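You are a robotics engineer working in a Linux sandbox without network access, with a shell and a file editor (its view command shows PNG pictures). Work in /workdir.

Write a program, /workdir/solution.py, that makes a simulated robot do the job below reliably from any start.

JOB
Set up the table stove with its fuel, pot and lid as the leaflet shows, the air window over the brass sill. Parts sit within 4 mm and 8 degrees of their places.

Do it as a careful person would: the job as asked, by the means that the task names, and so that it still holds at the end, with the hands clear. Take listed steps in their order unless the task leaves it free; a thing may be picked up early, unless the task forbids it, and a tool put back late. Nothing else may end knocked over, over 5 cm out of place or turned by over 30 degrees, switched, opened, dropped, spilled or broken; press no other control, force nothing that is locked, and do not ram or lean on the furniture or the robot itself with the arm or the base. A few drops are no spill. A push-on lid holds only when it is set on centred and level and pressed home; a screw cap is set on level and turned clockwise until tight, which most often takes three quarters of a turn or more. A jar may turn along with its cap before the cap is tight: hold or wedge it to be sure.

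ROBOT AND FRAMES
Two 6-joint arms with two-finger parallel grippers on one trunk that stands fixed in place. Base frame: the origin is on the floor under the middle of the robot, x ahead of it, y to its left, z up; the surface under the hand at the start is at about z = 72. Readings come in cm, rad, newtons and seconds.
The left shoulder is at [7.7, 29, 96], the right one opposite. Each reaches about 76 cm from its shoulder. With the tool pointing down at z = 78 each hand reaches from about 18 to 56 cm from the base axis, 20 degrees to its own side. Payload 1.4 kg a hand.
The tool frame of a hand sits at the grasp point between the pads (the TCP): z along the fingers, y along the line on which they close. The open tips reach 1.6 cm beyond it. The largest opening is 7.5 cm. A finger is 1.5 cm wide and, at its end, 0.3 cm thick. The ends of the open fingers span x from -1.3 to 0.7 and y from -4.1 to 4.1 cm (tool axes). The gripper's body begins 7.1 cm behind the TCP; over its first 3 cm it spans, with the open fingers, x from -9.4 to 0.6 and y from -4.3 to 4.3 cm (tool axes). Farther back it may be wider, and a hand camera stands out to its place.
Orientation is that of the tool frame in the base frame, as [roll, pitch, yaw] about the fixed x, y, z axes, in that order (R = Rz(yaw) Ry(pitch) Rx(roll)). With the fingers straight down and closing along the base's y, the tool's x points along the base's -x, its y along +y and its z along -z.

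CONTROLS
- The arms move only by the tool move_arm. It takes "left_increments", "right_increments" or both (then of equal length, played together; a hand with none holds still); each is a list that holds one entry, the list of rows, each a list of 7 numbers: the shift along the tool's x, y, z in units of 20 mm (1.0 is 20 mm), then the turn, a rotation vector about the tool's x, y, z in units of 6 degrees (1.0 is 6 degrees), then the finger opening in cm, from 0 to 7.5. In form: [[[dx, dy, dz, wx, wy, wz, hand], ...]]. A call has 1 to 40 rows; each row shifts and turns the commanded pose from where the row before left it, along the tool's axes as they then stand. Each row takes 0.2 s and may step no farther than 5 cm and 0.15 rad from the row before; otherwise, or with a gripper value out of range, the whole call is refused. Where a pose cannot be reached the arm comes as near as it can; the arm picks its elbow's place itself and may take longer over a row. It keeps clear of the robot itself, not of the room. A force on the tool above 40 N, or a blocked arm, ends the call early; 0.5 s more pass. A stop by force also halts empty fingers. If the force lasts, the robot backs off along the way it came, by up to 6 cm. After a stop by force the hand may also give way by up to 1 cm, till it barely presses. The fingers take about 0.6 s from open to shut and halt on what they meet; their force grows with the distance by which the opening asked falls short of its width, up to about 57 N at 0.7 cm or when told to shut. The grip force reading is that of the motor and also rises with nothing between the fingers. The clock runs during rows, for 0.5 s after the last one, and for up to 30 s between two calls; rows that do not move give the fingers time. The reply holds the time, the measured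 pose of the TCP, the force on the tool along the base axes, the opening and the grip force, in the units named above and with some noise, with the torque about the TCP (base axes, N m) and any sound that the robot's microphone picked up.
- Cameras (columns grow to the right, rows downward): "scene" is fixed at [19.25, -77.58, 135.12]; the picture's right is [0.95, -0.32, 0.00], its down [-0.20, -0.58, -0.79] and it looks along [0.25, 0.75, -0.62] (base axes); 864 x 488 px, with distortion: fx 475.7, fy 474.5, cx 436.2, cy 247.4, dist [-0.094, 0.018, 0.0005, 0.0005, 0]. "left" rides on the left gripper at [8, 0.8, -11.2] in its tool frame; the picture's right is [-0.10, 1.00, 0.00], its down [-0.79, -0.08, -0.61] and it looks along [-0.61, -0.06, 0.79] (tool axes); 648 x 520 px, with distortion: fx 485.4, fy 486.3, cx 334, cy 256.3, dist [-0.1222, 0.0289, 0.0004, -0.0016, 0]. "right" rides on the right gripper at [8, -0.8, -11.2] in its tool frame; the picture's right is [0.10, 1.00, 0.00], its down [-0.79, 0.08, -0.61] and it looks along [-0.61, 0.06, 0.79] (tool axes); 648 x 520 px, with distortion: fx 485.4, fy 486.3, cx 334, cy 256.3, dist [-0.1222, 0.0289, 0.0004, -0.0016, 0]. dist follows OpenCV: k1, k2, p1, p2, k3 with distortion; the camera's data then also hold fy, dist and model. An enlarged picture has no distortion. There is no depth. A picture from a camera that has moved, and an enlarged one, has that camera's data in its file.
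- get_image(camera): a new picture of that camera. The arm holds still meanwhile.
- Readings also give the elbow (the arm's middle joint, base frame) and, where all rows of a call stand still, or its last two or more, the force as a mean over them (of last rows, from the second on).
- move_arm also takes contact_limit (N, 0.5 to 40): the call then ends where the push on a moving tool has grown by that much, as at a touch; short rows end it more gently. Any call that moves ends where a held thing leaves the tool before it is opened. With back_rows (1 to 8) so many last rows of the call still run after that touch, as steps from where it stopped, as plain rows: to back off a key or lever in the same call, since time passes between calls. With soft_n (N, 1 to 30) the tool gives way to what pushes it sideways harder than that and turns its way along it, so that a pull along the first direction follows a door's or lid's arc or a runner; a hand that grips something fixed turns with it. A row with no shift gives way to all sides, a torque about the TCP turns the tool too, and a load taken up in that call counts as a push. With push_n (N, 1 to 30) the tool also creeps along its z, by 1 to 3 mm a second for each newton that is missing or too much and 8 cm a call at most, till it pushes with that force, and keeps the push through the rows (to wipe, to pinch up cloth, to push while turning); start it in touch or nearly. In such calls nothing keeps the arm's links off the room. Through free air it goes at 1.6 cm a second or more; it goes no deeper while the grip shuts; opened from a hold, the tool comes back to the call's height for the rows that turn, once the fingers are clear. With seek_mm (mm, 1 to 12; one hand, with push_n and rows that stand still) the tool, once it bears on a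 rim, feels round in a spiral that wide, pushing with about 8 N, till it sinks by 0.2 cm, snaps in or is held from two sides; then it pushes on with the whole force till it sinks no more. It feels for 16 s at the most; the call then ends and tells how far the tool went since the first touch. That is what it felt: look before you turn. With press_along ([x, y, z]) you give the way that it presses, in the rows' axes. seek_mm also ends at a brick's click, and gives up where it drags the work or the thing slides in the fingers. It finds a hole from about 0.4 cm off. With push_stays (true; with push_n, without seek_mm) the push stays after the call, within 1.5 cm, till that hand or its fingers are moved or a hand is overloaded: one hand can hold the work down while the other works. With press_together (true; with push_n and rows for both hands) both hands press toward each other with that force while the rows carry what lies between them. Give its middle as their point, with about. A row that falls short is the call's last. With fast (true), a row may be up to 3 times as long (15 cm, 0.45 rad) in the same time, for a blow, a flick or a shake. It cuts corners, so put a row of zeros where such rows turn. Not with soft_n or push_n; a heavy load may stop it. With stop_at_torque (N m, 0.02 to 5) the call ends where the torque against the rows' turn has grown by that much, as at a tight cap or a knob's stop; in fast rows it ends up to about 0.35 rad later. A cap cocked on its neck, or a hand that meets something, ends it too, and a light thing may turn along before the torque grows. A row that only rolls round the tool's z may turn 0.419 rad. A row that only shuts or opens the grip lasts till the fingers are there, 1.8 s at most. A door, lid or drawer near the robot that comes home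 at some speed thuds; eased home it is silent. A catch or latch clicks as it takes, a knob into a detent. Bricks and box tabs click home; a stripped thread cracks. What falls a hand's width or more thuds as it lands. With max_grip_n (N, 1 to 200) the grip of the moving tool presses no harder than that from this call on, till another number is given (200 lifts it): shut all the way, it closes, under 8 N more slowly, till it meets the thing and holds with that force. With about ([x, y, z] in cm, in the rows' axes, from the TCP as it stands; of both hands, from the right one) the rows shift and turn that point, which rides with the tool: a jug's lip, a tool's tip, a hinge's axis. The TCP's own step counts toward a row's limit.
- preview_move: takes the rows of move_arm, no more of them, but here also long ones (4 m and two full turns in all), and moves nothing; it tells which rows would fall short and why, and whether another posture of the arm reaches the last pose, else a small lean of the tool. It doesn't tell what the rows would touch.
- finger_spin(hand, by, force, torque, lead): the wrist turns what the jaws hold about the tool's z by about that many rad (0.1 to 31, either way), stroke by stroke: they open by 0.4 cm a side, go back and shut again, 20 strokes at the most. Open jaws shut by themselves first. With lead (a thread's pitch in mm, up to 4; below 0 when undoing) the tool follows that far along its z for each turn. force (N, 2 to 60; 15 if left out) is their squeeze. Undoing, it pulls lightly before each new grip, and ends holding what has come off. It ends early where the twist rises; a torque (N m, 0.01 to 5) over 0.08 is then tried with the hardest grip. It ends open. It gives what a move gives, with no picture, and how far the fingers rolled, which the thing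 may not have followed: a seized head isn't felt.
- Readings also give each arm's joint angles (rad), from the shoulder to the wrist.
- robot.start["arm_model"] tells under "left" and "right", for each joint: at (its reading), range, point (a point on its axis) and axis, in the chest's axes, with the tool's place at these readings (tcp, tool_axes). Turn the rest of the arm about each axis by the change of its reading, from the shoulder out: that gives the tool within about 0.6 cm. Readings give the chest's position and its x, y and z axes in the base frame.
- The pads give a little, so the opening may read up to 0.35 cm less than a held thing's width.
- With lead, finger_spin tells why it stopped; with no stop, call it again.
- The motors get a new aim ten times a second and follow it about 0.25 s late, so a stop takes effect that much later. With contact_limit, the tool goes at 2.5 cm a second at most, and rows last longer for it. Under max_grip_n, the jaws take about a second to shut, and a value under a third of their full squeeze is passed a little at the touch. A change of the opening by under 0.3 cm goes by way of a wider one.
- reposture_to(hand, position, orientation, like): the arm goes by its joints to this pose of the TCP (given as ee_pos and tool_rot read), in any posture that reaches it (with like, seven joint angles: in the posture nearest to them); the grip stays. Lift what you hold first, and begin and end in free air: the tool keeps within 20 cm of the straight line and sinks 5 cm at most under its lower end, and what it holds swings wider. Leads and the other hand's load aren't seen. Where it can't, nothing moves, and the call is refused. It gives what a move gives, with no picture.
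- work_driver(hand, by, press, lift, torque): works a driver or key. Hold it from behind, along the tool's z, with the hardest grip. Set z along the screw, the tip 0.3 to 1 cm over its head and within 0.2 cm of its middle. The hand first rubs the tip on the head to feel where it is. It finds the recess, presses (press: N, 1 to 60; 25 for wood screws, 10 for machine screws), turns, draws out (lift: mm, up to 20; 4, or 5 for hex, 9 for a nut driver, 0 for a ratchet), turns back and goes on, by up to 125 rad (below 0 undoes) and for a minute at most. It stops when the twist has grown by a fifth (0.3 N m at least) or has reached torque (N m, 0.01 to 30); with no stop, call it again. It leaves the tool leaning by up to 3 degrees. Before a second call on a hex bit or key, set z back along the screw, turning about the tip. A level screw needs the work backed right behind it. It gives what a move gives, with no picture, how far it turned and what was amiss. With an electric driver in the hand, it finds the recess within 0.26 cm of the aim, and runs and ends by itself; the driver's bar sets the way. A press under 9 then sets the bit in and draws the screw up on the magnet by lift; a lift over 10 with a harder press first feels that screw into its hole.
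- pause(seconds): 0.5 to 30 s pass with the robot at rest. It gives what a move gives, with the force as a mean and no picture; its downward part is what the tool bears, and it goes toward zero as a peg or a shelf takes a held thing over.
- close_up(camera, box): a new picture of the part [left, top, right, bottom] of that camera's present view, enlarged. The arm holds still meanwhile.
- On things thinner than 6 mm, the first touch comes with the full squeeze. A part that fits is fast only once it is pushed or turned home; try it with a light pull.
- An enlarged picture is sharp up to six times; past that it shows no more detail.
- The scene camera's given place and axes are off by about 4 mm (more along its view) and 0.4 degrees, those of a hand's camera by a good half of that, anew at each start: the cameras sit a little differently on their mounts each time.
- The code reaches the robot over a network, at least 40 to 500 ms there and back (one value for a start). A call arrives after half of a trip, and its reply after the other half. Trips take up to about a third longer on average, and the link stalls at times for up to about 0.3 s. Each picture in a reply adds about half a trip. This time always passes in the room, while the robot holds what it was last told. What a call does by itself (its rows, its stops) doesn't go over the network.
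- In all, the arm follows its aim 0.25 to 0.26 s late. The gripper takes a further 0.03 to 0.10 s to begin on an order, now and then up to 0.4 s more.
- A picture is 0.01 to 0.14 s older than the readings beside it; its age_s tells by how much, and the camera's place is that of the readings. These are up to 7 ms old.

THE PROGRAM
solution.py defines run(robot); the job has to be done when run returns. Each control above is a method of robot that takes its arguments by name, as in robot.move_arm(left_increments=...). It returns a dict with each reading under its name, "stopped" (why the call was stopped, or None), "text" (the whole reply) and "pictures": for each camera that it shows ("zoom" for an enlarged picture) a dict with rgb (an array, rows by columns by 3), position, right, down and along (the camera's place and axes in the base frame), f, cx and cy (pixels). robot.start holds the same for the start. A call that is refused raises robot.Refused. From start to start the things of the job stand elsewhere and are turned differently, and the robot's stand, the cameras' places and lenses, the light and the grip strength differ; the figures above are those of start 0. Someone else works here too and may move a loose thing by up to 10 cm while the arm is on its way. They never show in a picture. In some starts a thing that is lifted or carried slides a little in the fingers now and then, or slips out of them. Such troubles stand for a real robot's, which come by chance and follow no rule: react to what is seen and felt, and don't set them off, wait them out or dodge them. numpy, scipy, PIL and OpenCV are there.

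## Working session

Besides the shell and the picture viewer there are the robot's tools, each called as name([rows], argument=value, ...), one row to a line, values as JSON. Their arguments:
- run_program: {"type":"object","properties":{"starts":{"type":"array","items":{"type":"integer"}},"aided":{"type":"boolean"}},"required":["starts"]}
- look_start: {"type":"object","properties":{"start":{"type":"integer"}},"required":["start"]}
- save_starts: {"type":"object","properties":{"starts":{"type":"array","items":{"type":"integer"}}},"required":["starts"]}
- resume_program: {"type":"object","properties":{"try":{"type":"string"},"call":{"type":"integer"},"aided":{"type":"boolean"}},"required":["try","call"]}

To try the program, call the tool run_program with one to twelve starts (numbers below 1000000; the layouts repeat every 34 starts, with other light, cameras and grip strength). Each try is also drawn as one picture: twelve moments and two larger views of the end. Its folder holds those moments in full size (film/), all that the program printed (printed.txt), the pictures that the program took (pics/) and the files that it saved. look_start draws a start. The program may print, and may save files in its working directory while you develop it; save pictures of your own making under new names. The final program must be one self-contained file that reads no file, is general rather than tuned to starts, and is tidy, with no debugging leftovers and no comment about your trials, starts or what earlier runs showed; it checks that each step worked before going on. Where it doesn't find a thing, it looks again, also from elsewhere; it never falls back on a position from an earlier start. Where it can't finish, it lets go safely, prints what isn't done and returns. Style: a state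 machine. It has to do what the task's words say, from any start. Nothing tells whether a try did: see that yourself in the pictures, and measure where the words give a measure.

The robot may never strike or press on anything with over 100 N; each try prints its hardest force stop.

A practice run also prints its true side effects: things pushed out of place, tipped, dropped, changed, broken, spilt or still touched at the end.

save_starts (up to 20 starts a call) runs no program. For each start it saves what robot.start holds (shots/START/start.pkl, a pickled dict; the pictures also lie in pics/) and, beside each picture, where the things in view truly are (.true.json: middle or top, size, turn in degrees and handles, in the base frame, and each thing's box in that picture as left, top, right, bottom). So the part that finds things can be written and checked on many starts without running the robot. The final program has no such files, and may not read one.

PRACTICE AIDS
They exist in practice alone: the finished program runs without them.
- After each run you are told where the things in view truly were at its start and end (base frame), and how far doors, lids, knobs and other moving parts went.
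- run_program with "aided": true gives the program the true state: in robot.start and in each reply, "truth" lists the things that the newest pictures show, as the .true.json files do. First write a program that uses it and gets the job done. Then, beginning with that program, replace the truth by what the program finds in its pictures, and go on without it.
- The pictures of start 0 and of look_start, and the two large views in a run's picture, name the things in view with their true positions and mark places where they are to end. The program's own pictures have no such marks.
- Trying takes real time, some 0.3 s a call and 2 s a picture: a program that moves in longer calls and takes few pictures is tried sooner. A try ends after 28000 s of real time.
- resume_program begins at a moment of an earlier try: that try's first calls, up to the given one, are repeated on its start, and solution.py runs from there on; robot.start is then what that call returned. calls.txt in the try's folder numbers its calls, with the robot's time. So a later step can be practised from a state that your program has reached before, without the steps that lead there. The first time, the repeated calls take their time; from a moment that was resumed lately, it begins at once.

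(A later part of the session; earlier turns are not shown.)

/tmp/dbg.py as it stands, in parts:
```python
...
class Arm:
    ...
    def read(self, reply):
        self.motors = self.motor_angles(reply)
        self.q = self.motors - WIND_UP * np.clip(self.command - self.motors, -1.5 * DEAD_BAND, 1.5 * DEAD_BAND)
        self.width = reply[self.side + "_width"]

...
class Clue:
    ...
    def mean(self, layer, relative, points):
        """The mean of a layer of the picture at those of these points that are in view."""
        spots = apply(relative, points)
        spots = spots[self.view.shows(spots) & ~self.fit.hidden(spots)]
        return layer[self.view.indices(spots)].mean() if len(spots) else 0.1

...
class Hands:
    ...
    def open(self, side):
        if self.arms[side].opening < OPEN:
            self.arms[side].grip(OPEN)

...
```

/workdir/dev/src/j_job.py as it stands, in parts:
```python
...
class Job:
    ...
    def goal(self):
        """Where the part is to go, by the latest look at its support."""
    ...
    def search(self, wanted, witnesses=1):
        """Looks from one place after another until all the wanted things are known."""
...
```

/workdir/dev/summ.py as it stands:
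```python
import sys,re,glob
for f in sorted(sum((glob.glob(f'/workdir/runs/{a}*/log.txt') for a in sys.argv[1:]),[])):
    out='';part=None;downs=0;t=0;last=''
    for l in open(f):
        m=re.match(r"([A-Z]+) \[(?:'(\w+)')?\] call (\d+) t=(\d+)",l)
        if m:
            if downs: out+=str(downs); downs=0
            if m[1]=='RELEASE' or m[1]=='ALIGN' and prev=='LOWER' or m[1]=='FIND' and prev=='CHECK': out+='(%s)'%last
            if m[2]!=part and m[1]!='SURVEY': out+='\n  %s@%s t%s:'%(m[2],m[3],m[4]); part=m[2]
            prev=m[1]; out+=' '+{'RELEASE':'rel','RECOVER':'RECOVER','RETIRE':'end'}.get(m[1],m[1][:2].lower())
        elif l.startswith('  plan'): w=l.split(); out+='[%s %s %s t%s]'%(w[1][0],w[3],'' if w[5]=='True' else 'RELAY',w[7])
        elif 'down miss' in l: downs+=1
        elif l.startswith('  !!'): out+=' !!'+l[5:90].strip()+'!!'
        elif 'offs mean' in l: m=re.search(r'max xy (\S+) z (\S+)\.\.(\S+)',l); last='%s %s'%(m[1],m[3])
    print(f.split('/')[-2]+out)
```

```bash
cd /workdir; awk '/^GRASP \[.stove/{p=1} /^CARRY \[.stove/{if(p)exit} p' runs/025_start348/log.txt | cut -c1-220 | head -24; echo; awk '/^LOWER \[.tablet/{p=1} /^CARRY \[.tablet/{if(p)exit} p' runs/025_start347/log.txt | cut -c1-220 | head -24; grep -h -A4 "^LOWER \[.stove" runs/025_start350/log.txt | cut -c1-200
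```

```text
GRASP ['stove'] call 146 t=401 real=632
   look 148 left f485 st0.63/0.7  
   down miss [-0.2   0.1   0.03]
   look 150 left f485 st0.59/0.6  
  width 1.18
LIFT ['stove'] call 151 t=413 real=650
   look 153 left f485 st0.58/0.6   rel [ 2.25 23.54  1.91] true [ 2.1 23.4  1.9] tilt 0.6/1
  !! Setback the stove did not come along 
RECOVER ['stove'] call 153 t=416 real=658
   look 156 left f485 st0.58/0.6   rel [ 2.15 23.46  3.67] true [ 2.  23.5  3.7] tilt 0.7/1
  holding True seated False goal [53.5 21.  72. ] depth 0.35

LOWER ['tablet'] call 108 t=236 real=402
   offs mean [-0.06  0.08  1.65] max xy 0.09 z 1.64..1.65 trim [-3.25  0.28  1.1  -5.2   0.68  1.85] F [-0.3, -0.1, 2.0]
   look 111 right f485 ba0.54/0.4 st0.62/0.6 pa0.59/0.4 cu0.57/0.6 ta0.69/0.5   rel [ 0.13 -0.    4.23] true [0.1 0.  4.3] tilt 0.4/0
   look 112 left f843 ba0.61/0.6 po0.63/0.5 pa0.59/0.6 cu0.60/0.6 ta0.71/0.4   rel [0.13 0.02 4.22] true [0.1 0.  4.3] tilt 0.4/0
  !! Setback the tablet has slid in the fingers 
RECOVER ['tablet'] call 112 t=240 real=413
   look 115 right f485 ba0.62/0.3 st0.65/0.6 pa0.55/0.3 cu0.57/0.7 ta0.67/0.8   rel [ 0.05 -0.03  6.14] true [0.1 0.  6.2] tilt 0.4/0
   look 116 left f2810 cu0.59/0.5 ta0.64/0.7   rel [ 0.06 -0.02  6.15] true [0.1 0.  6.2] tilt 0.3/0
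  holding True seated False goal [41.5 -6.  72. ] depth 0.57
LOWER ['stove'] call 182 t=465 real=723
   offs mean [0.01 0.05 1.78] max xy 0.06 z 1.74..1.81 trim [-1.24  6.85  4.1   0.56 -2.48 -2.74] F [0.0, 1.5, -0.1]
   look 185 right f485 st0.53/0.4 po0.66/0.3   rel [ 0.15 -0.01  3.86] true [0.1 0.  3.9] tilt 0.3/1
   look 186 left f770 ba0.42/0.5 st0.61/0.7   rel [ 0.1  -0.03  3.82] true [0.1 0.  3.9] tilt 0.2/1
   offs mean [ 0.12 -0.02  0.47] max xy 0.15 z 0.45..0.49 trim [-1.24  6.85  4.1   0.56 -2.48 -2.74] F [-2.3, 0.2, -0.3]
--
LOWER ['stove'] call 196 t=502 real=799
   offs mean [ 0.13 -0.05  1.82] max xy 0.15 z 1.80..1.84 trim [-2.82  7.64  9.2  -6.51 -2.86 -4.6 ] F [-0.5, 0.5, -0.3]
   look 199 right f485 st0.52/0.4 po0.68/0.3   rel [ 0.22 -0.12  3.97] true [ 0.2 -0.1  4. ] tilt 0.7/1
   look 200 left f770 ba0.42/0.5 st0.62/0.8   rel [ 0.19 -0.16  3.96] true [ 0.2 -0.1  4. ] tilt 0.6/1
   offs mean [ 0.24 -0.14  0.61] max xy 0.28 z 0.55..0.67 trim [-2.82  7.64  9.2  -6.51 -2.86 -4.6 ] F [-2.0, 0.2, -2.1]
--
LOWER ['stove'] call 211 t=542 real=884
   offs mean [ 0.   -0.02  1.77] max xy 0.03 z 1.75..1.79 trim [ -5.28  13.55   6.69  -5.39  -5.77 -10.16] F [0.2, 0.8, 0.3]
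   look 214 right f485 st0.52/0.4 po0.67/0.3   rel [ 0.1  -0.1   3.47] true [0.  0.  3.5] tilt 0.5/1
   look 215 left f770 ba0.41/0.5 st0.60/0.7   rel [ 0.05 -0.11  3.42] true [0.  0.  3.5] tilt 0.4/1
   offs mean [ 0.09 -0.11  0.07] max xy 0.17 z 0.03..0.11 trim [ -5.28  13.55   6.69  -5.39  -5.77 -10.16] F [-1.1, 0.2, -1.8]
```

```bash
cd /workdir; export OMP_NUM_THREADS=1 OPENBLAS_NUM_THREADS=1; SCALE=1.4 timeout 500 python dev/replay.py 025_start360 146 154
```

```text
stop: end
```

View /workdir/dev/m.png

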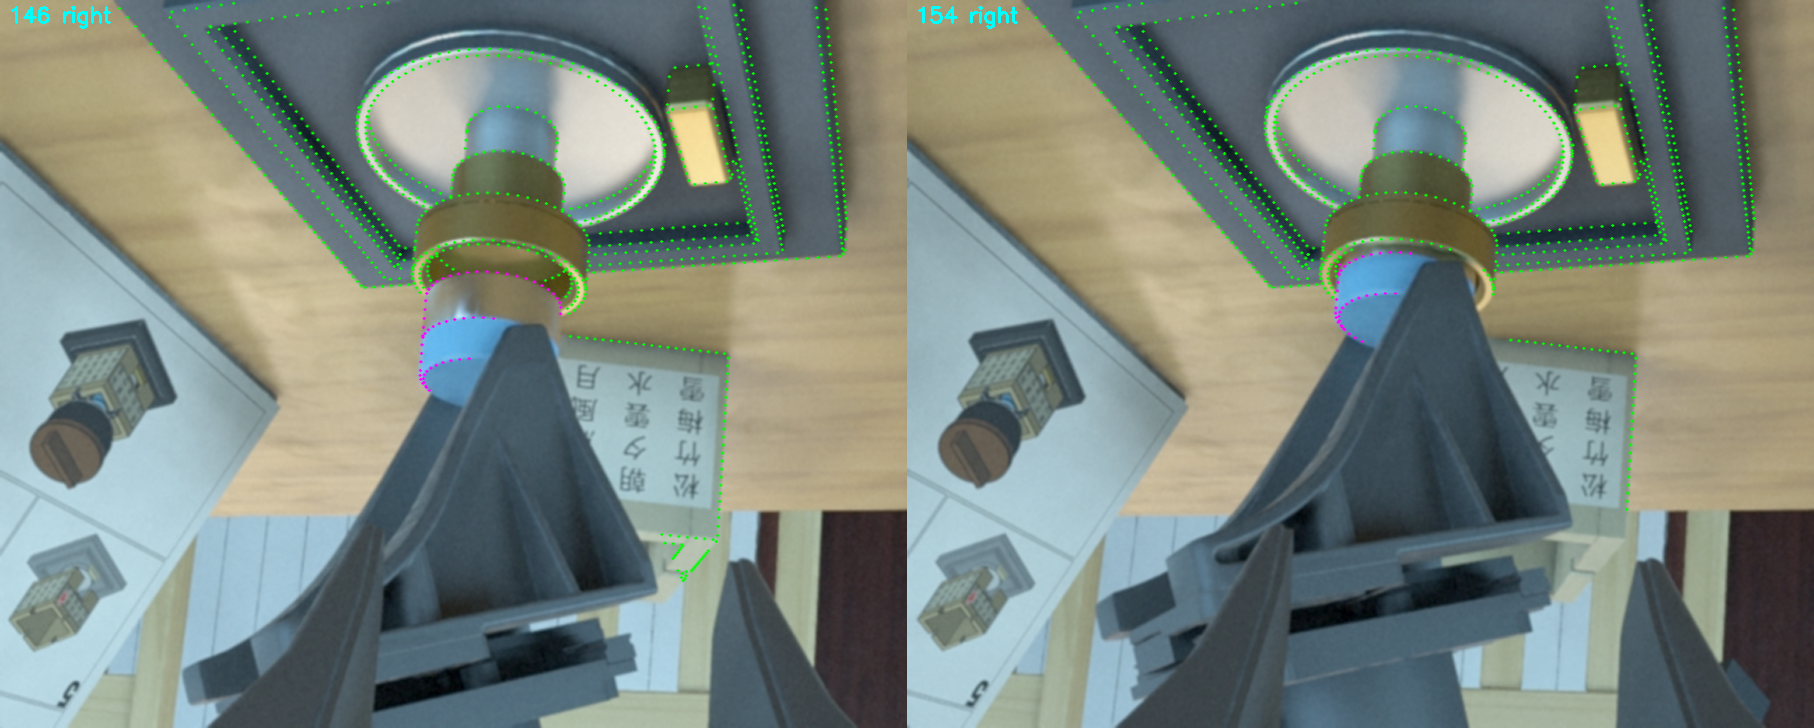

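```bash
cd /workdir; cat > dev/t_drift.py <<'E'
import re,glob,numpy as np,sys,collections
np.set_printoptions(precision=2,suppress=True,linewidth=200)
R=collections.defaultdict(list); pairs=[]
for f in sorted(glob.glob('/workdir/runs/0[12][0-9]_start*/log.txt')):
    if int(f.split('/')[-2][:3])<int(sys.argv[1]): continue
    L=open(f).read().split('\n'); side=None; prev=None
    for i,l in enumerate(L):
        if l.startswith('  plan'): w=l.split(); side=w[1]; final=w[5]=='True'; tilt=float(w[7]); goal=np.array(re.search(r'goal \[(.*?)\]',l)[1].split(),float)
        if l.startswith(('CARRY','RECOVER')): prev=None
        if l.startswith('LOWER') and final:
            n=re.search(r"'(\w+)'",l)[1]; blk=[]
            for m in L[i+1:]:
                if not m.startswith(' '): break
                blk.append(m)
            o=[np.array(re.search(r'offs mean \[(.*?)\]',m)[1].split(),float) for m in blk if 'offs mean' in m]
            h=next(np.array(re.search(r'offs mean \[(.*?)\]',m)[1].split(),float) for m in L[i-1::-1] if 'offs mean' in m)
            if len(o)<2: continue
            out=goal[:2]-np.array([7.7,29 if side=='left' else -29]); r=np.linalg.norm(out); out/=r; M=np.array([out,[-out[1],out[0]]])
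            d=M@(o[1]-h)[:2]; stuck=o[1][2]>0.3
            R[n].append((*(M@h[:2]),*d,stuck,r,tilt))
            if prev is not None and prev[1]: pairs.append((n,f.split('/')[-2],prev[0],d,stuck))
            prev=(d,stuck)
for n,v in R.items():
    v=np.array(v); s=v[:,4]>0
    print(n,len(v),'stuck',s.sum(),'hover',v[:,:2].mean(0),v[:,:2].std(0),'drift',v[:,2:4].mean(0),v[:,2:4].std(0),'| stuck: hover',v[s,:2].mean(0) if s.any() else '','drift',v[s,2:4].mean(0) if s.any() else '','reach',v[:,5].mean().round(),v[s,5].mean().round() if s.any() else '')
for p in pairs: print(*p)
E
python dev/t_drift.py 17
```

```text
pan 53 stuck 1 hover [0.01 0.02] [0.05 0.05] drift [ 0.02 -0.03] [0.06 0.06] | stuck: hover [0.02 0.03] drift [0.04 0.08] reach 47.0 45.0
cup 71 stuck 0 hover [0. 0.] [0.05 0.05] drift [0.02 0.02] [0.08 0.18] | stuck: hover  drift  reach 49.0 
tablet 75 stuck 0 hover [ 0.   -0.01] [0.05 0.06] drift [ 0.   -0.08] [0.25 0.18] | stuck: hover  drift  reach 49.0 
stove 66 stuck 20 hover [ 0.12 -0.  ] [0.45 0.21] drift [0.03 0.01] [0.13 0.14] | stuck: hover [0.39 0.04] drift [ 0.13 -0.  ] reach 50.0 51.0
trivet 47 stuck 2 hover [0.01 0.01] [0.04 0.05] drift [-0.01 -0.02] [0.06 0.06] | stuck: hover [-0.03 -0.01] drift [0.07 0.05] reach 47.0 44.0
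pot 47 stuck 0 hover [0.02 0.02] [0.04 0.04] drift [-0.02 -0.03] [0.07 0.06] | stuck: hover  drift  reach 48.0 
lid 46 stuck 3 hover [0.01 0.01] [0.05 0.05] drift [ 0.03 -0.01] [0.12 0.07] | stuck: hover [0. 0.] drift [0.32 0.06] reach 48.0 48.0
lid 017_start10 [0.2  0.04] [ 0.57 -0.06] True
lid 017_start10 [ 0.57 -0.06] [-0.02 -0.03] False
stove 017_start14 [0.06 0.06] [-0.    0.11] False
stove 017_start2 [ 0.16 -0.15] [ 0.84 -0.14] True
lid 017_start3 [0.2 0.2] [ 0.03 -0.13] False
stove 018_start19 [0.11 0.04] [-0.06  0.18] False
trivet 018_start2 [ 0.04 -0.02] [-0.03 -0.08] False
stove 018_start4 [0.14 0.08] [0.19 0.14] True
stove 018_start4 [0.19 0.14] [0.02 0.  ] False
stove 020_start5 [-0.02 -0.06] [-0.08  0.05] False
stove 022_start1 [0.06 0.05] [-0.04  0.06] False
pan 022_start13 [0.04 0.08] [0.02 0.05] False
stove 024_start21 [ 0.03 -0.19] [-0.   -0.08] False
trivet 025_start346 [0.1  0.11] [0.02 0.09] False
stove 025_start347 [0.08 0.04] [0.08 0.06] False
stove 025_start348 [ 0.27 -0.08] [ 0.07 -0.11] True
stove 025_start348 [ 0.07 -0.11] [ 0.02 -0.16] False
stove 025_start349 [ 0.09 -0.09] [-0.05 -0.15] False
stove 025_start350 [ 0.07 -0.11] [ 0.07 -0.13] True
stove 025_start350 [ 0.07 -0.13] [ 0.05 -0.12] False
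stove 025_start351 [0.1  0.11] [-0.09  0.13] False
stove 025_start359 [0.16 0.01] [0.04 0.1 ] False
```

run_program(starts=[680,681,682,684,685,693,694,696,698,701,702,703], aided=true)

```text
start 680: the program ran to its end; ended at 935 s after 363 calls; force stops 0; side effects: none; picture: runs/026_start680/film.png
truly, at the start (base frame, cm): slate stove base middle [54.2, -3.2, 74.3], turned -78.0 degrees; round ash pan middle [33.0, 7.0, 72.9], turned -9.0 degrees; brass fire cup middle [43.1, 22.3, 73.5], turned -6.0 degrees; blue fuel tablet middle [44.1, 28.9, 73.2], turned -167.0 degrees; clay stove middle [57.2, 17.1, 76.1], turned -167.0 degrees; iron cross trivet middle [34.4, -11.0, 72.8], turned -52.0 degrees; black stew pot middle [55.4, -22.6, 74.9], turned -88.0 degrees; wooden pot lid middle [37.0, -33.4, 73.9], turned 121.0 degrees
truly, at the end (base frame, cm): slate stove base middle [54.2, -3.2, 74.3], turned -78.0 degrees; round ash pan middle [54.3, -3.3, 74.5], turned -12.0 degrees; brass fire cup middle [54.2, -3.3, 76.9], turned 37.0 degrees; blue fuel tablet middle [54.3, -3.4, 78.6], turned -176.0 degrees; clay stove middle [54.2, -3.2, 77.7], turned -78.0 degrees; iron cross trivet middle [54.2, -3.2, 81.8], turned 12.0 degrees; black stew pot middle [54.3, -3.3, 84.8], turned -91.0 degrees; wooden pot lid middle [54.3, -3.2, 88.8], turned 102.0 degrees
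Trouble in CARRY: the stove has slid in the fingers
Trouble in RECOVER: stopped in row 8 (left hand): the held thing left the tool; the commanded pose is now the measured one
The stove is set up.

start 681: the program ran to its end; ended at 537 s after 201 calls; force stops 0; side effects: none; picture: runs/026_start681/film.png
truly, at the start (base frame, cm): slate stove base middle [54.3, -4.7, 74.3], turned -90.0 degrees; round ash pan middle [37.2, 17.3, 72.9], turned -59.0 degrees; brass fire cup middle [35.7, 27.4, 73.5], turned 92.0 degrees; blue fuel tablet middle [53.0, 33.8, 73.2], turned 114.0 degrees; clay stove middle [53.3, 15.9, 76.1], turned -108.0 degrees; iron cross trivet middle [34.3, -4.4, 72.8], turned -45.0 degrees; black stew pot middle [55.5, -24.6, 74.9], turned -89.0 degrees; wooden pot lid middle [37.4, -31.3, 73.9], turned -103.0 degrees; leaflet middle [74.8, -7.6, 85.3], turned -89.0 degrees
truly, at the end (base frame, cm): slate stove base middle [54.3, -4.7, 74.3], turned -90.0 degrees; round ash pan middle [54.4, -4.6, 74.5], turned -59.0 degrees; brass fire cup middle [54.4, -4.6, 76.9], turned 108.0 degrees; blue fuel tablet middle [53.0, 33.8, 73.2], turned 114.0 degrees; clay stove middle [53.3, 15.9, 76.1], turned -108.0 degrees; iron cross trivet middle [34.3, -4.4, 72.8], turned -45.0 degrees; black stew pot middle [55.5, -24.6, 74.9], turned -89.0 degrees; wooden pot lid middle [37.4, -31.3, 73.9], turned -103.0 degrees
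Not done: tablet, stove, trivet, pot, lid

start 682: the program ran to its end; ended at 631 s after 295 calls; force stops 0; side effects: none; picture: runs/026_start682/film.png
truly, at the start (base frame, cm): slate stove base middle [46.1, -10.1, 74.3], turned -93.0 degrees; round ash pan middle [27.5, -10.1, 72.9], turned -38.0 degrees; brass fire cup middle [21.9, 15.7, 73.5], turned 140.0 degrees; blue fuel tablet middle [34.2, 20.9, 73.2], turned 105.0 degrees; clay stove middle [45.8, 19.8, 76.1], turned 94.0 degrees; iron cross trivet middle [24.8, -25.3, 72.8], turned -86.0 degrees; black stew pot middle [46.9, -37.4, 74.9], turned -1.0 degrees; wooden pot lid middle [29.1, -42.6, 73.9], turned -6.0 degrees; leaflet middle [68.1, -3.4, 85.3], turned -89.0 degrees
truly, at the end (base frame, cm): slate stove base middle [46.1, -10.1, 74.3], turned -93.0 degrees; brass fire cup middle [46.1, -10.2, 76.9], turned 91.0 degrees; blue fuel tablet middle [46.3, -10.1, 78.6], turned 101.0 degrees; clay stove middle [46.0, -10.2, 77.7], turned -93.0 degrees; iron cross trivet middle [46.0, -10.2, 81.8], turned -3.0 degrees; black stew pot middle [46.0, -10.3, 84.8], turned -5.0 degrees; wooden pot lid middle [46.0, -10.3, 88.8], turned 87.0 degrees
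The stove is set up.

start 684: the program ran to its end; ended at 761 s after 321 calls; force stops 0; side effects: none; picture: runs/026_start684/film.png
truly, at the start (base frame, cm): slate stove base middle [52.0, -6.0, 74.3], turned -90.0 degrees; round ash pan middle [32.3, 12.4, 72.9], turned -73.0 degrees; brass fire cup middle [32.8, 23.7, 73.5], turned -170.0 degrees; blue fuel tablet middle [61.3, 29.2, 73.2], turned -1.0 degrees; clay stove middle [49.6, 14.6, 76.1], turned -19.0 degrees; iron cross trivet middle [34.8, -11.3, 72.8], turned -45.0 degrees; black stew pot middle [58.6, -31.3, 74.9], turned -93.0 degrees; wooden pot lid middle [40.3, -33.1, 73.9], turned -5.0 degrees
truly, at the end (base frame, cm): slate stove base middle [52.0, -6.0, 74.3], turned -90.0 degrees; round ash pan middle [52.0, -6.0, 74.5], turned -74.0 degrees; brass fire cup middle [52.0, -6.0, 76.9], turned 175.0 degrees; blue fuel tablet middle [52.1, -5.9, 78.6], turned -17.0 degrees; clay stove middle [52.0, -6.0, 77.7], turned -90.0 degrees; iron cross trivet middle [52.0, -6.0, 81.8], turned -90.0 degrees; black stew pot middle [52.1, -6.1, 84.8], turned -93.0 degrees; wooden pot lid middle [52.0, -6.1, 88.8], turned 89.0 degrees
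Trouble in LOWER: the trivet has slid in the fingers
The stove is set up.

start 685: the program ran to its end; ended at 671 s after 289 calls; force stops 0; side effects: none; picture: runs/026_start685/film.png
truly, at the start (base frame, cm): slate stove base middle [47.8, 2.5, 74.3], turned -96.0 degrees; round ash pan middle [27.9, 19.9, 72.9], turned 175.0 degrees; brass fire cup middle [31.6, 30.8, 73.5], turned 45.0 degrees; blue fuel tablet middle [27.3, 42.9, 73.2], turned -117.0 degrees; clay stove middle [43.2, 20.5, 76.1], turned -85.0 degrees; iron cross trivet middle [29.9, -0.5, 72.8], turned -54.0 degrees; black stew pot middle [52.3, -19.1, 74.9], turned -94.0 degrees; wooden pot lid middle [31.3, -21.7, 73.9], turned -111.0 degrees
truly, at the end (base frame, cm): slate stove base middle [47.8, 2.5, 74.3], turned -96.0 degrees; round ash pan middle [47.9, 2.4, 74.5], turned 156.0 degrees; brass fire cup middle [47.8, 2.4, 76.9], turned 55.0 degrees; blue fuel tablet middle [47.9, 2.5, 78.6], turned -107.0 degrees; clay stove middle [47.8, 2.4, 77.7], turned -96.0 degrees; iron cross trivet middle [47.9, 2.4, 81.8], turned -6.0 degrees; black stew pot middle [48.0, 2.4, 84.8], turned -97.0 degrees; wooden pot lid middle [47.8, 2.3, 88.8], turned -96.0 degrees
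The stove is set up.

start 693: the program ran to its end; ended at 625 s after 301 calls; force stops 0; side effects: none; picture: runs/026_start693/film.png
truly, at the start (base frame, cm): slate stove base middle [51.7, -26.3, 74.3], turned -88.0 degrees; round ash pan middle [32.8, -2.2, 72.9], turned -113.0 degrees; brass fire cup middle [29.3, 13.1, 73.5], turned -10.0 degrees; blue fuel tablet middle [37.4, 18.4, 73.2], turned 8.0 degrees; clay stove middle [53.7, 9.8, 76.1], turned 95.0 degrees; iron cross trivet middle [31.6, -20.2, 72.8], turned -43.0 degrees; black stew pot middle [51.9, -46.9, 74.9], turned -162.0 degrees; wooden pot lid middle [31.8, -43.7, 73.9], turned -74.0 degrees
truly, at the end (base frame, cm): slate stove base middle [51.7, -26.3, 74.3], turned -88.0 degrees; round ash pan middle [51.7, -26.3, 74.5], turned -111.0 degrees; brass fire cup middle [51.7, -26.3, 76.9], turned -38.0 degrees; blue fuel tablet middle [51.8, -26.3, 78.6], turned -5.0 degrees; clay stove middle [51.7, -26.3, 77.7], turned -88.0 degrees; iron cross trivet middle [51.8, -26.3, 81.8], turned -88.0 degrees; black stew pot middle [51.9, -26.4, 84.8], turned -159.0 degrees; wooden pot lid middle [51.8, -26.4, 88.8], turned -89.0 degrees
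The stove is set up.

start 694: the program ran to its end; ended at 680 s after 284 calls; force stops 0; side effects: none; picture: runs/026_start694/film.png
truly, at the start (base frame, cm): slate stove base middle [46.4, -9.2, 74.3], turned -97.0 degrees; round ash pan middle [31.7, 16.4, 72.9], turned -100.0 degrees; brass fire cup middle [39.0, 29.5, 73.5], turned 10.0 degrees; blue fuel tablet middle [31.2, 29.1, 73.2], turned -115.0 degrees; clay stove middle [48.9, 14.7, 76.1], turned -130.0 degrees; iron cross trivet middle [28.6, -3.0, 72.8], turned 90.0 degrees; black stew pot middle [52.9, -28.3, 74.9], turned -88.0 degrees; wooden pot lid middle [30.6, -32.1, 73.9], turned 43.0 degrees; leaflet middle [72.8, 4.7, 85.3], turned -101.0 degrees
truly, at the end (base frame, cm): slate stove base middle [46.4, -9.2, 74.3], turned -97.0 degrees; round ash pan middle [46.4, -9.3, 74.5], turned -107.0 degrees; brass fire cup middle [46.5, -9.3, 76.9], turned 16.0 degrees; blue fuel tablet middle [46.5, -9.3, 78.6], turned -92.0 degrees; clay stove middle [46.4, -9.3, 77.7], turned -97.0 degrees; iron cross trivet middle [46.4, -9.4, 81.8], turned 83.0 degrees; black stew pot middle [46.4, -9.4, 84.8], turned -83.0 degrees; wooden pot lid middle [46.4, -9.4, 88.8], turned 83.0 degrees
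The stove is set up.

start 696: the program ran to its end; ended at 829 s after 356 calls; force stops 0; side effects: none; picture: runs/026_start696/film.png
truly, at the start (base frame, cm): slate stove base middle [53.9, -4.4, 74.3], turned -87.0 degrees; round ash pan middle [35.3, 13.7, 72.9], turned -87.0 degrees; brass fire cup middle [38.4, 31.5, 73.5], turned -4.0 degrees; blue fuel tablet middle [44.9, 18.7, 73.2], turned 23.0 degrees; clay stove middle [56.8, 20.3, 76.1], turned 107.0 degrees; iron cross trivet middle [33.9, -8.5, 72.8], turned -47.0 degrees; black stew pot middle [58.2, -26.2, 74.9], turned -179.0 degrees; wooden pot lid middle [38.7, -30.9, 73.9], turned -136.0 degrees
truly, at the end (base frame, cm): slate stove base middle [53.9, -4.4, 74.3], turned -87.0 degrees; round ash pan middle [54.0, -4.4, 74.5], turned -100.0 degrees; brass fire cup middle [54.0, -4.4, 76.9], turned 13.0 degrees; blue fuel tablet middle [54.1, -4.4, 78.6], turned 27.0 degrees; clay stove middle [54.0, -4.4, 77.7], turned -87.0 degrees; iron cross trivet middle [54.0, -4.4, 81.8], turned -87.0 degrees; black stew pot middle [54.0, -4.5, 84.8], turned -178.0 degrees; wooden pot lid middle [54.0, -4.5, 88.8], turned -88.0 degrees
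The stove is set up.

start 698: the program ran to its end; ended at 693 s after 318 calls; force stops 0; side effects: none; picture: runs/026_start698/film.png
truly, at the start (base frame, cm): slate stove base middle [43.9, 1.7, 74.3], turned -97.0 degrees; round ash pan middle [31.9, 21.0, 72.9], turned 79.0 degrees; brass fire cup middle [22.2, 36.1, 73.5], turned 52.0 degrees; blue fuel tablet middle [31.8, 33.1, 73.2], turned -175.0 degrees; clay stove middle [47.5, 26.9, 76.1], turned 115.0 degrees; iron cross trivet middle [25.0, -5.0, 72.8], turned -48.0 degrees; black stew pot middle [47.0, -18.4, 74.9], turned -80.0 degrees; wooden pot lid middle [28.7, -24.6, 73.9], turned 13.0 degrees; leaflet middle [69.7, -11.7, 85.3], turned -93.0 degrees
truly, at the end (base frame, cm): slate stove base middle [43.9, 1.7, 74.3], turned -97.0 degrees; round ash pan middle [43.9, 1.8, 74.5], turned 86.0 degrees; brass fire cup middle [43.9, 1.7, 76.9], turned 74.0 degrees; blue fuel tablet middle [43.8, 1.7, 78.6], turned -169.0 degrees; clay stove middle [43.9, 1.8, 77.7], turned -97.0 degrees; iron cross trivet middle [43.9, 1.7, 81.8], turned -7.0 degrees; black stew pot middle [43.9, 1.8, 84.8], turned -71.0 degrees; wooden pot lid middle [43.9, 1.8, 88.8], turned -97.0 degrees
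The stove is set up.

start 701: the program ran to its end; ended at 1010 s after 366 calls; force stops 0; side effects: none; picture: runs/026_start701/film.png
truly, at the start (base frame, cm): slate stove base middle [55.2, -7.7, 74.3], turned -97.0 degrees; round ash pan middle [36.5, -0.6, 72.9], turned -118.0 degrees; brass fire cup middle [43.6, 23.0, 73.5], turned -178.0 degrees; blue fuel tablet middle [33.7, 22.9, 73.2], turned -158.0 degrees; clay stove middle [56.9, 13.9, 76.1], turned 125.0 degrees; iron cross trivet middle [34.9, -18.1, 72.8], turned -12.0 degrees; black stew pot middle [55.8, -27.6, 74.9], turned -91.0 degrees; wooden pot lid middle [39.1, -34.6, 73.9], turned -89.0 degrees
truly, at the end (base frame, cm): slate stove base middle [55.2, -7.7, 74.3], turned -97.0 degrees; round ash pan middle [55.2, -7.7, 74.5], turned -125.0 degrees; brass fire cup middle [55.2, -7.7, 76.9], turned 165.0 degrees; blue fuel tablet middle [55.1, -7.6, 78.6], turned -179.0 degrees; clay stove middle [55.1, -7.8, 77.7], turned -97.0 degrees; iron cross trivet middle [55.2, -7.8, 81.8], turned -7.0 degrees; black stew pot middle [55.1, -7.9, 84.8], turned -83.0 degrees; wooden pot lid middle [55.2, -7.9, 88.8], turned 83.0 degrees
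The stove is set up.

start 702: the program ran to its end; ended at 1215 s after 431 calls; force stops 0; side effects: none; picture: runs/026_start702/film.png
truly, at the start (base frame, cm): slate stove base middle [47.3, -5.5, 74.3], turned 179.0 degrees; round ash pan middle [34.1, 12.2, 72.9], turned -22.0 degrees; brass fire cup middle [25.3, 27.0, 73.5], turned -163.0 degrees; blue fuel tablet middle [50.3, 28.8, 73.2], turned -89.0 degrees; clay stove middle [50.4, 17.0, 76.1], turned -10.0 degrees; iron cross trivet middle [29.1, -6.2, 72.8], turned -105.0 degrees; black stew pot middle [52.3, -31.8, 74.9], turned -94.0 degrees; wooden pot lid middle [34.6, -31.1, 73.9], turned -2.0 degrees
truly, at the end (base frame, cm): slate stove base middle [47.3, -5.5, 74.3], turned 179.0 degrees; round ash pan middle [47.4, -5.5, 74.5], turned -64.0 degrees; brass fire cup middle [47.4, -5.5, 76.9], turned 173.0 degrees; blue fuel tablet middle [47.5, -5.4, 78.6], turned -74.0 degrees; clay stove middle [47.3, -5.5, 77.7], turned 179.0 degrees; iron cross trivet middle [47.4, -5.6, 81.8], turned -91.0 degrees; black stew pot middle [47.4, -5.7, 84.8], turned -95.0 degrees; wooden pot lid middle [47.4, -5.8, 88.8], turned -1.0 degrees
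Trouble in CARRY: stopped in row 13 (right hand): the held thing left the tool; the commanded pose is now the measured one
Trouble in CARRY: stopped in row 10 (right hand): the held thing left the tool; the commanded pose is now the measured one
Trouble in CARRY: stopped in row 10 (left hand): the held thing left the tool; the commanded pose is now the measured one
Trouble in CARRY: stopped in row 12 (right hand): the held thing left the tool; the commanded pose is now the measured one
The stove is set up.

start 703: the program ran to its end; ended at 930 s after 378 calls; force stops 0; side effects: none; picture: runs/026_start703/film.png
truly, at the start (base frame, cm): slate stove base middle [55.5, -12.0, 74.3], turned -89.0 degrees; round ash pan middle [37.1, 4.4, 72.9], turned -28.0 degrees; brass fire cup middle [43.9, 23.5, 73.5], turned 1.0 degrees; blue fuel tablet middle [62.7, 3.5, 73.2], turned 93.0 degrees; clay stove middle [57.0, 17.8, 76.1], turned 147.0 degrees; iron cross trivet middle [36.3, -13.9, 72.8], turned 93.0 degrees; black stew pot middle [55.4, -39.8, 74.9], turned -49.0 degrees; wooden pot lid middle [36.0, -34.9, 73.9], turned 170.0 degrees
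truly, at the end (base frame, cm): slate stove base middle [55.5, -12.0, 74.3], turned -89.0 degrees; round ash pan middle [55.6, -12.0, 74.5], turned -26.0 degrees; brass fire cup middle [55.6, -12.0, 76.9], turned -15.0 degrees; blue fuel tablet middle [55.7, -12.0, 78.6], turned 49.0 degrees; clay stove middle [55.5, -12.1, 77.7], turned -89.0 degrees; iron cross trivet middle [55.5, -12.0, 81.8], turned 91.0 degrees; black stew pot middle [55.5, -12.1, 84.8], turned -47.0 degrees; wooden pot lid middle [55.3, -12.1, 88.8], turned -90.0 degrees
The stove is set up.
```

```bash
cd /workdir; python dev/summ.py 026_start681 026_start702 026_start701 026_start680| cut -c1-420; grep -v "down miss\|offs mean" runs/026_start681/log.txt | cut -c1-170 | awk 'NR<30 || /ta0|^[A-Z]/' | head -70; tail -30 runs/026_start681/log.txt | cut -c1-150
```

```text
026_start680 wa su fi
  pan@11 t30: pl[r 0.49  t30] re gr2 li ca al4 lo(0.08 -0.02) rel ch(0.08 -0.02) fi
  cup@47 t109: pl[l 1.07  t35] re gr1 li ca al8 lo(0.03 0.03) rel ch(0.03 0.03) fi
  tablet@85 t202: pl[l 0.89  t35] re gr2 li ca al6 lo(0.27 0.14) al3 lo(0.31 0.12) al2 lo(0.38 0.30) al7 lo(0.26 0.20) rel ch(0.26 0.20) fi
  stove@156 t368: pl[l 2.56 RELAY t20] re gr1 li ca !!Setback the stove has slid in the fingers!! RECOVER !!Interrupted stopped in row 8 (left hand): the held thing left the tool; the commanded!! RECOVER fi pl[r 0.81  t35] re gr1 li ca al6 lo(0.11 -0.02) rel ch(0.11 -0.02) fi
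  trivet@228 t630: pl[l 1.09  t35] re gr1 li ca al8 lo(0.06 0.05) rel ch(0.06 0.05) fi
  pot@266 t717: pl[r 0.44  t25] re gr2 li ca al4 lo(0.09 -0.04) al2 lo(0.14 -0.06) rel ch(0.14 -0.06) fi
  lid@311 t812: pl[l 4.23  t50] re gr2 li ca al4 lo(0.07 0.10) rel ch(0.07 0.10) fi re end
026_start681 wa su fi
  pan@13 t34: pl[r 0.63  t35] re gr1 li ca al5 lo(0.07 -0.04) rel ch(0.07 -0.04) fi
  cup@60 t146: pl[l 1.19  t35] re gr1 li ca al3 lo(0.38 -0.07) al2 lo(0.24 -0.04) al5 lo(0.23 -0.04) al5 lo(0.24 0.80) al3 lo(0.23 -0.02) rel ch(0.23 -0.02) fi
  tablet@200 t532: end
026_start701 wa su fi
  pan@11 t30: pl[r 0.47  t30] re gr1 li ca al2 lo(0.06 0.00) rel ch(0.06 0.00) fi
  cup@65 t198: pl[l 1.44  t40] re gr RECOVER fi pl[l 1.42  t45] re gr1 li ca al4 lo(0.21 -0.03) al3 lo(0.19 -0.04) rel ch(0.19 -0.04) fi
  tablet@144 t429: pl[r 0.86  t40] re gr1 li ca al5 lo(0.15 0.05) al3 lo(0.12 0.07) rel ch(0.12 0.07) fi
  stove@192 t560: pl[l 2.78 RELAY t25] re gr1 li ca al3 lo(0.09 0.61) rel ch(0.09 0.61) fi pl[r 1.04  t35] re gr1 li ca al3 lo(0.11 0.08) rel ch(0.11 0.08) fi
  trivet@255 t716: pl[r 0.81  t30] re gr2 li ca al3 lo(0.10 0.11) rel ch(0.10 0.11) fi
  pot@290 t803: pl[r 0.42  t30] re gr1 li ca al3 lo(0.04 -0.04) rel ch(0.04 -0.04) fi
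  lid@323 t882: pl[r 4.09  t45] re gr1 li ca al4 lo(0.02 0.08) rel ch(0.02 0.08) fi re end
026_start702 wa su fi
  pan@16 t41: pl[r 0.25  t25] re gr1 li ca !!Interrupted stopped in row 13 (right hand): the held thing left the tool; the command!! RECOVER fi pl[r 0.59  t25] re gr2 li ca !!Interrupted stopped in row 10 (right hand): the held thing left the tool; the command!! RECOVER fi pl[r 1.66  t35] re gr1 li ca al2 lo(0.09 -0.05) rel ch(0.09 -0.05) fi
  cup@101 t320: pl[r 1.25  t40] re gr4 li ca al7 lo(0.05 0.05) rel ch(0.05 0.05) fi
  tablet@146 t422: pl[l 0.70  t30] re gr2 li ca al6 lo(0.15 -0.02) rel ch(0.15 -0.02) fi
  stove@186 t512: pl[l 2.14 RELAY t15] re gr2 li ca al3 lo(0.21 0.72) rel ch(0.21 0.72) fi pl[r 0.57  t25] re gr1 li ca al3 lo(0.11 0.05) rel ch(0.11 0.05) fi
  trivet@253 t654: pl[l 0.57  t30] re gr1 li ca !!Interrupted stopped in row 10 (left hand): the held thing left the tool; the commande!! RECOVER fi pl[r 0.53  t20] re gr1 li ca !!Interrupted stopped in row 12 (right hand): the held thing left the tool; the command!! RECOVER fi pl[r 0.51  t20] re gr1 li ca al2 lo(0.12 0.65) al3 lo(0.10 0.07) rel ch(0.10 0.07) fi
  pot@347 t1031: pl[r 0.27  t25] re gr1 li ca al3 lo(0.05 0.01) rel ch(0.05 0.01) fi
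  lid@380 t1098: pl[r 0.96  t25] re gr2 li ca al3 lo(0.14 0.12) al2 lo(0.11 0.21) rel ch(0.11 0.21) fi re end
WAKE [] call 0 t=0 real=0
   look 0 left f485 st0.61/0.7 pa0.51/1.0 cu0.50/1.0 missing ['base', 'leaflet', 'lid', 'pot', 'tablet', 'trivet'] 
   look 0 right f485 st0.47/0.2 tr0.66/0.7 po0.57/0.5 li0.57/0.7 ba0.56/0.7 missing ['leaflet', 'tablet'] 
   look 0 scene f487 st0.59/1.0 po0.45/0.8 li0.49/0.8 tr0.49/0.6 pa0.50/1.0 cu0.52/0.7 le0.64/0.9 missing ['tablet'] 
SURVEY [] call 0 t=0 real=14
   look 9 scene f487 ba0.49/1.0 st0.60/1.0 po0.46/1.0 li0.49/1.0 tr0.52/1.0 pa0.52/1.0 cu0.53/1.0 le0.66/1.0 ta0.60/1.0  
   look 10 left f485 ba0.60/0.3 st0.52/0.6 po0.55/0.3 tr0.54/0.8 pa0.44/0.9 cu0.40/1.0 ta0.60/1.0  
   look 11 right f485 ba0.57/0.3 st0.60/0.4 po0.54/1.0 li0.54/1.0 tr0.57/1.0  
   look 13 left f485 ba0.55/1.0 st0.62/0.3 po0.57/0.5 li0.61/0.5 le0.69/0.2  
  base [ 54.5  -4.6 -89.4] pan [37.3 17.4  0. ] cup [35.9 27.4  0. ] tablet [53.2 34.   0. ] stove [  53.4   16.  -108. ] trivet [34.4 -4.4 45. ] pot [ 55.8 -24.6  -0.1] 
FIND [] call 13 t=34 real=61
PLAN ['pan'] call 13 t=34 real=61
  plan right cost 0.63 final True tilt 35 goal [54.52 -4.63 73.59] lean 0
REACH ['pan'] call 13 t=34 real=61
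   look 17 right f485 st0.60/0.7 pa0.47/1.0 cu0.53/1.0 ta0.70/1.0  
GRASP ['pan'] call 17 t=48 real=81
   look 19 right f485 st0.62/0.3 pa0.52/1.0 cu0.53/0.8 ta0.67/1.0  
   look 21 right f485 st0.74/0.2 pa0.56/0.9 cu0.59/0.5 ta0.64/1.0  
  width 2.48
LIFT ['pan'] call 22 t=59 real=96
   look 24 right f485 st0.70/0.4 pa0.54/0.8 cu0.57/1.0 ta0.68/1.0   rel [-17.2   22.     0.54] true [-17.1  22.1   0.5] tilt 0.2/0
  grip err [ 0.03  0.02  0.15  0.   -0.01 -0.  ]
CARRY ['pan'] call 24 t=61 real=103
   look 26 right f485 st0.62/0.6 pa0.54/0.8 cu0.57/1.0   rel [-13.3   17.69   9.34] true [-13.3  17.8   9.3] tilt 0.8/1
   look 28 right f485 ba0.60/0.3 st0.60/0.7 pa0.51/0.8 ta0.65/0.5   rel [-6.09  8.45  8.01] true [-6.1  8.5  8.1] tilt 0.6/1
   look 31 right f485 ba0.50/0.3 st0.55/0.7 pa0.53/0.8   rel [-0.09  0.03  5.1 ] true [-0.1  0.   5.2] tilt 0.0/0
   look 32 left f826 ba0.49/0.7 po0.58/0.6 pa0.55/0.7   rel [-0.1  -0.03  5.16] true [-0.1  0.1  5.2] tilt 0.1/0
ALIGN ['pan'] call 32 t=77 real=145
   look 34 right f485 ba0.45/0.3 st0.53/0.5 pa0.54/0.8   rel [0.14 0.25 3.97] true [0.1 0.3 4. ] tilt 0.4/0
LOWER ['pan'] call 39 t=98 real=179
RELEASE ['pan'] call 44 t=105 real=198
CHECK ['pan'] call 47 t=111 real=204
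FIND ['pan'] call 49 t=111 real=209
   look 57 scene f487 ba0.52/0.5 st0.61/1.0 po0.42/0.5 li0.50/0.5 tr0.52/1.0 pa0.52/0.3 cu0.52/1.0 ta0.61/1.0 le0.65/0.9  
PLAN ['cup'] call 60 t=146 real=250
REACH ['cup'] call 60 t=146 real=250
   look 63 left f485 ba0.53/0.5 st0.62/0.6 po0.55/1.0 tr0.52/0.4 pa0.53/0.4 cu0.60/1.0 ta0.54/0.3  
GRASP ['cup'] call 63 t=153 real=258
LIFT ['cup'] call 68 t=163 real=272
CARRY ['cup'] call 70 t=165 real=279
ALIGN ['cup'] call 78 t=184 real=315
LOWER ['cup'] call 83 t=197 real=336
ALIGN ['cup'] call 88 t=205 real=356
LOWER ['cup'] call 92 t=214 real=372
ALIGN ['cup'] call 97 t=221 real=391
LOWER ['cup'] call 104 t=242 real=424
ALIGN ['cup'] call 109 t=250 real=442
LOWER ['cup'] call 116 t=271 real=471
ALIGN ['cup'] call 121 t=278 real=487
LOWER ['cup'] call 126 t=291 real=508
RELEASE ['cup'] call 130 t=296 real=519
CHECK ['cup'] call 133 t=302 real=525
FIND ['cup'] call 135 t=302 real=529
   look 143 scene f487 ba0.52/0.5 st0.61/1.0 po0.42/0.5 li0.50/0.5 tr0.52/1.0 pa0.55/0.2 ta0.59/1.0 le0.65/0.9  
   look 149 right f485 ba0.54/0.9 st0.63/0.6 po0.66/0.4 pa0.51/0.5 cu0.46/1.0 ta0.69/0.7 le0.74/0.3  
   look 168 right f485 ba0.56/0.9 st0.62/0.6 po0.65/0.4 pa0.49/0.5 cu0.45/1.0 ta0.68/0.6 le0.76/0.3  
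   look 175 scene f487 ba0.51/0.7 st0.48/0.5 po0.46/1.0 li0.47/1.0 pa0.60/0.4 cu0.50/0.7 ta0.62/1.0 le0.66/1.0  
   look 187 right f485 ba0.55/0.9 st0.62/0.6 po0.66/0.4 pa0.52/0.5 cu0.46/1.0 ta0.74/0.6 le0.75/0.3  
   look 191 scene f487 ba0.48/0.7 st0.61/0.4 po0.47/1.0 li0.50/1.0 tr0.50/1.0 pa0.57/0.4 cu0.44/0.7 ta0.58/1.0 le0.67/1.0  
RETIRE ['tablet'] call 200 t=532 real=777
RELEASE ['cup'] call 130 t=296 real=519
CHECK ['cup'] call 133 t=302 real=525
   look 134 left f485 ba0.59/0.4 po0.58/0.7 pa0.67/0.3 cu0.60/1.0 le0.66/0.3   rel [ 0.15 -0.04  2.47] true [0.1 0.1 2.6] tilt 0.1/0
   look 135 right f2475 pa0.58/0.4 cu0.61/0.9   rel [0.08 0.05 2.56] true [0.1 0.1 2.6] tilt 0.2/0
FIND ['cup'] call 135 t=302 real=529
   look 139 left f485 ba0.59/0.8 st0.63/0.2 po0.61/0.6 li0.58/0.5 pa0.45/0.5 cu0.42/1.0 le0.69/0.3  
   look 142 right f485 ba0.58/0.9 st0.63/0.6 po0.73/0.2 tr0.64/0.8 pa0.56/0.5 cu0.49/1.0 le0.72/0.3  
   look 143 scene f487 ba0.52/0.5 st0.61/1.0 po0.42/0.5 li0.50/0.5 tr0.52/1.0 pa0.55/0.2 ta0.59/1.0 le0.65/0.9  
   look 146 left f485 ba0.56/0.9 po0.57/1.0 li0.49/0.4 tr0.64/1.0 pa0.52/0.5 cu0.51/1.0 le0.62/0.2  
   look 149 right f485 ba0.54/0.9 st0.63/0.6 po0.66/0.4 pa0.51/0.5 cu0.46/1.0 ta0.69/0.7 le0.74/0.3  
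   look 152 left f485 ba0.55/0.9 st0.59/0.5 po0.53/0.7 pa0.50/0.5 cu0.45/1.0  
   look 155 right f485 ba0.55/0.9 st0.63/0.7 po0.55/0.7 pa0.49/0.5 cu0.47/1.0  
   look 158 left f485 ba0.59/0.9 st0.60/0.3 po0.60/0.6 li0.61/0.5 pa0.51/0.5 cu0.43/1.0 le0.70/0.2  
   look 159 scene f487 ba0.51/0.9 po0.47/1.0 li0.48/1.0 tr0.51/1.0 pa0.50/0.6 cu0.47/1.0 le0.66/1.0  
   look 162 right f485 ba0.57/0.9 st0.64/0.6 po0.72/0.3 tr0.63/0.8 pa0.57/0.5 cu0.51/1.0 le0.73/0.3  
   look 165 left f485 ba0.56/0.9 po0.55/1.0 li0.48/0.4 tr0.62/1.0 pa0.51/0.5 cu0.51/1.0 le0.64/0.2  
   look 168 right f485 ba0.56/0.9 st0.62/0.6 po0.65/0.4 pa0.49/0.5 cu0.45/1.0 ta0.68/0.6 le0.76/0.3  
   look 171 left f485 ba0.55/0.8 st0.59/0.5 po0.54/0.7 pa0.49/0.5 cu0.47/1.0  
   look 174 right f485 ba0.55/0.9 st0.63/0.7 po0.54/0.7 pa0.49/0.5 cu0.47/1.0  
   look 175 scene f487 ba0.51/0.7 st0.48/0.5 po0.46/1.0 li0.47/1.0 pa0.60/0.4 cu0.50/0.7 ta0.62/1.0 le0.66/1.0  
   look 178 left f485 ba0.58/0.8 st0.60/0.3 po0.61/0.6 li0.59/0.5 pa0.48/0.5 cu0.42/1.0 le0.70/0.2  
   look 181 right f485 ba0.58/0.9 st0.64/0.6 po0.74/0.2 tr0.63/0.8 pa0.56/0.5 cu0.49/1.0 le0.73/0.3  
   look 184 left f485 ba0.56/0.9 po0.54/1.0 li0.48/0.5 tr0.63/0.9 pa0.50/0.5 cu0.49/1.0 le0.63/0.2  
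   look 187 right f485 ba0.55/0.9 st0.62/0.6 po0.66/0.4 pa0.52/0.5 cu0.46/1.0 ta0.74/0.6 le0.75/0.3  
   look 190 left f485 ba0.55/0.9 st0.59/0.5 po0.52/0.7 pa0.48/0.5 cu0.46/1.0  
   look 191 scene f487 ba0.48/0.7 st0.61/0.4 po0.47/1.0 li0.50/1.0 tr0.50/1.0 pa0.57/0.4 cu0.44/0.7 ta0.58/1.0 le0.67/1.0  
   look 194 right f485 ba0.55/0.9 st0.63/0.7 po0.55/0.7 pa0.49/0.5 cu0.48/1.0  
   look 197 left f485 ba0.59/0.8 st0.59/0.3 po0.59/0.6 li0.58/0.5 pa0.49/0.5 cu0.44/1.0 le0.71/0.2  
   look 200 right f485 ba0.58/0.9 st0.62/0.6 po0.71/0.3 tr0.63/0.8 pa0.56/0.5 cu0.49/1.0 le0.74/0.3  
RETIRE ['tablet'] call 200 t=532 real=777
```

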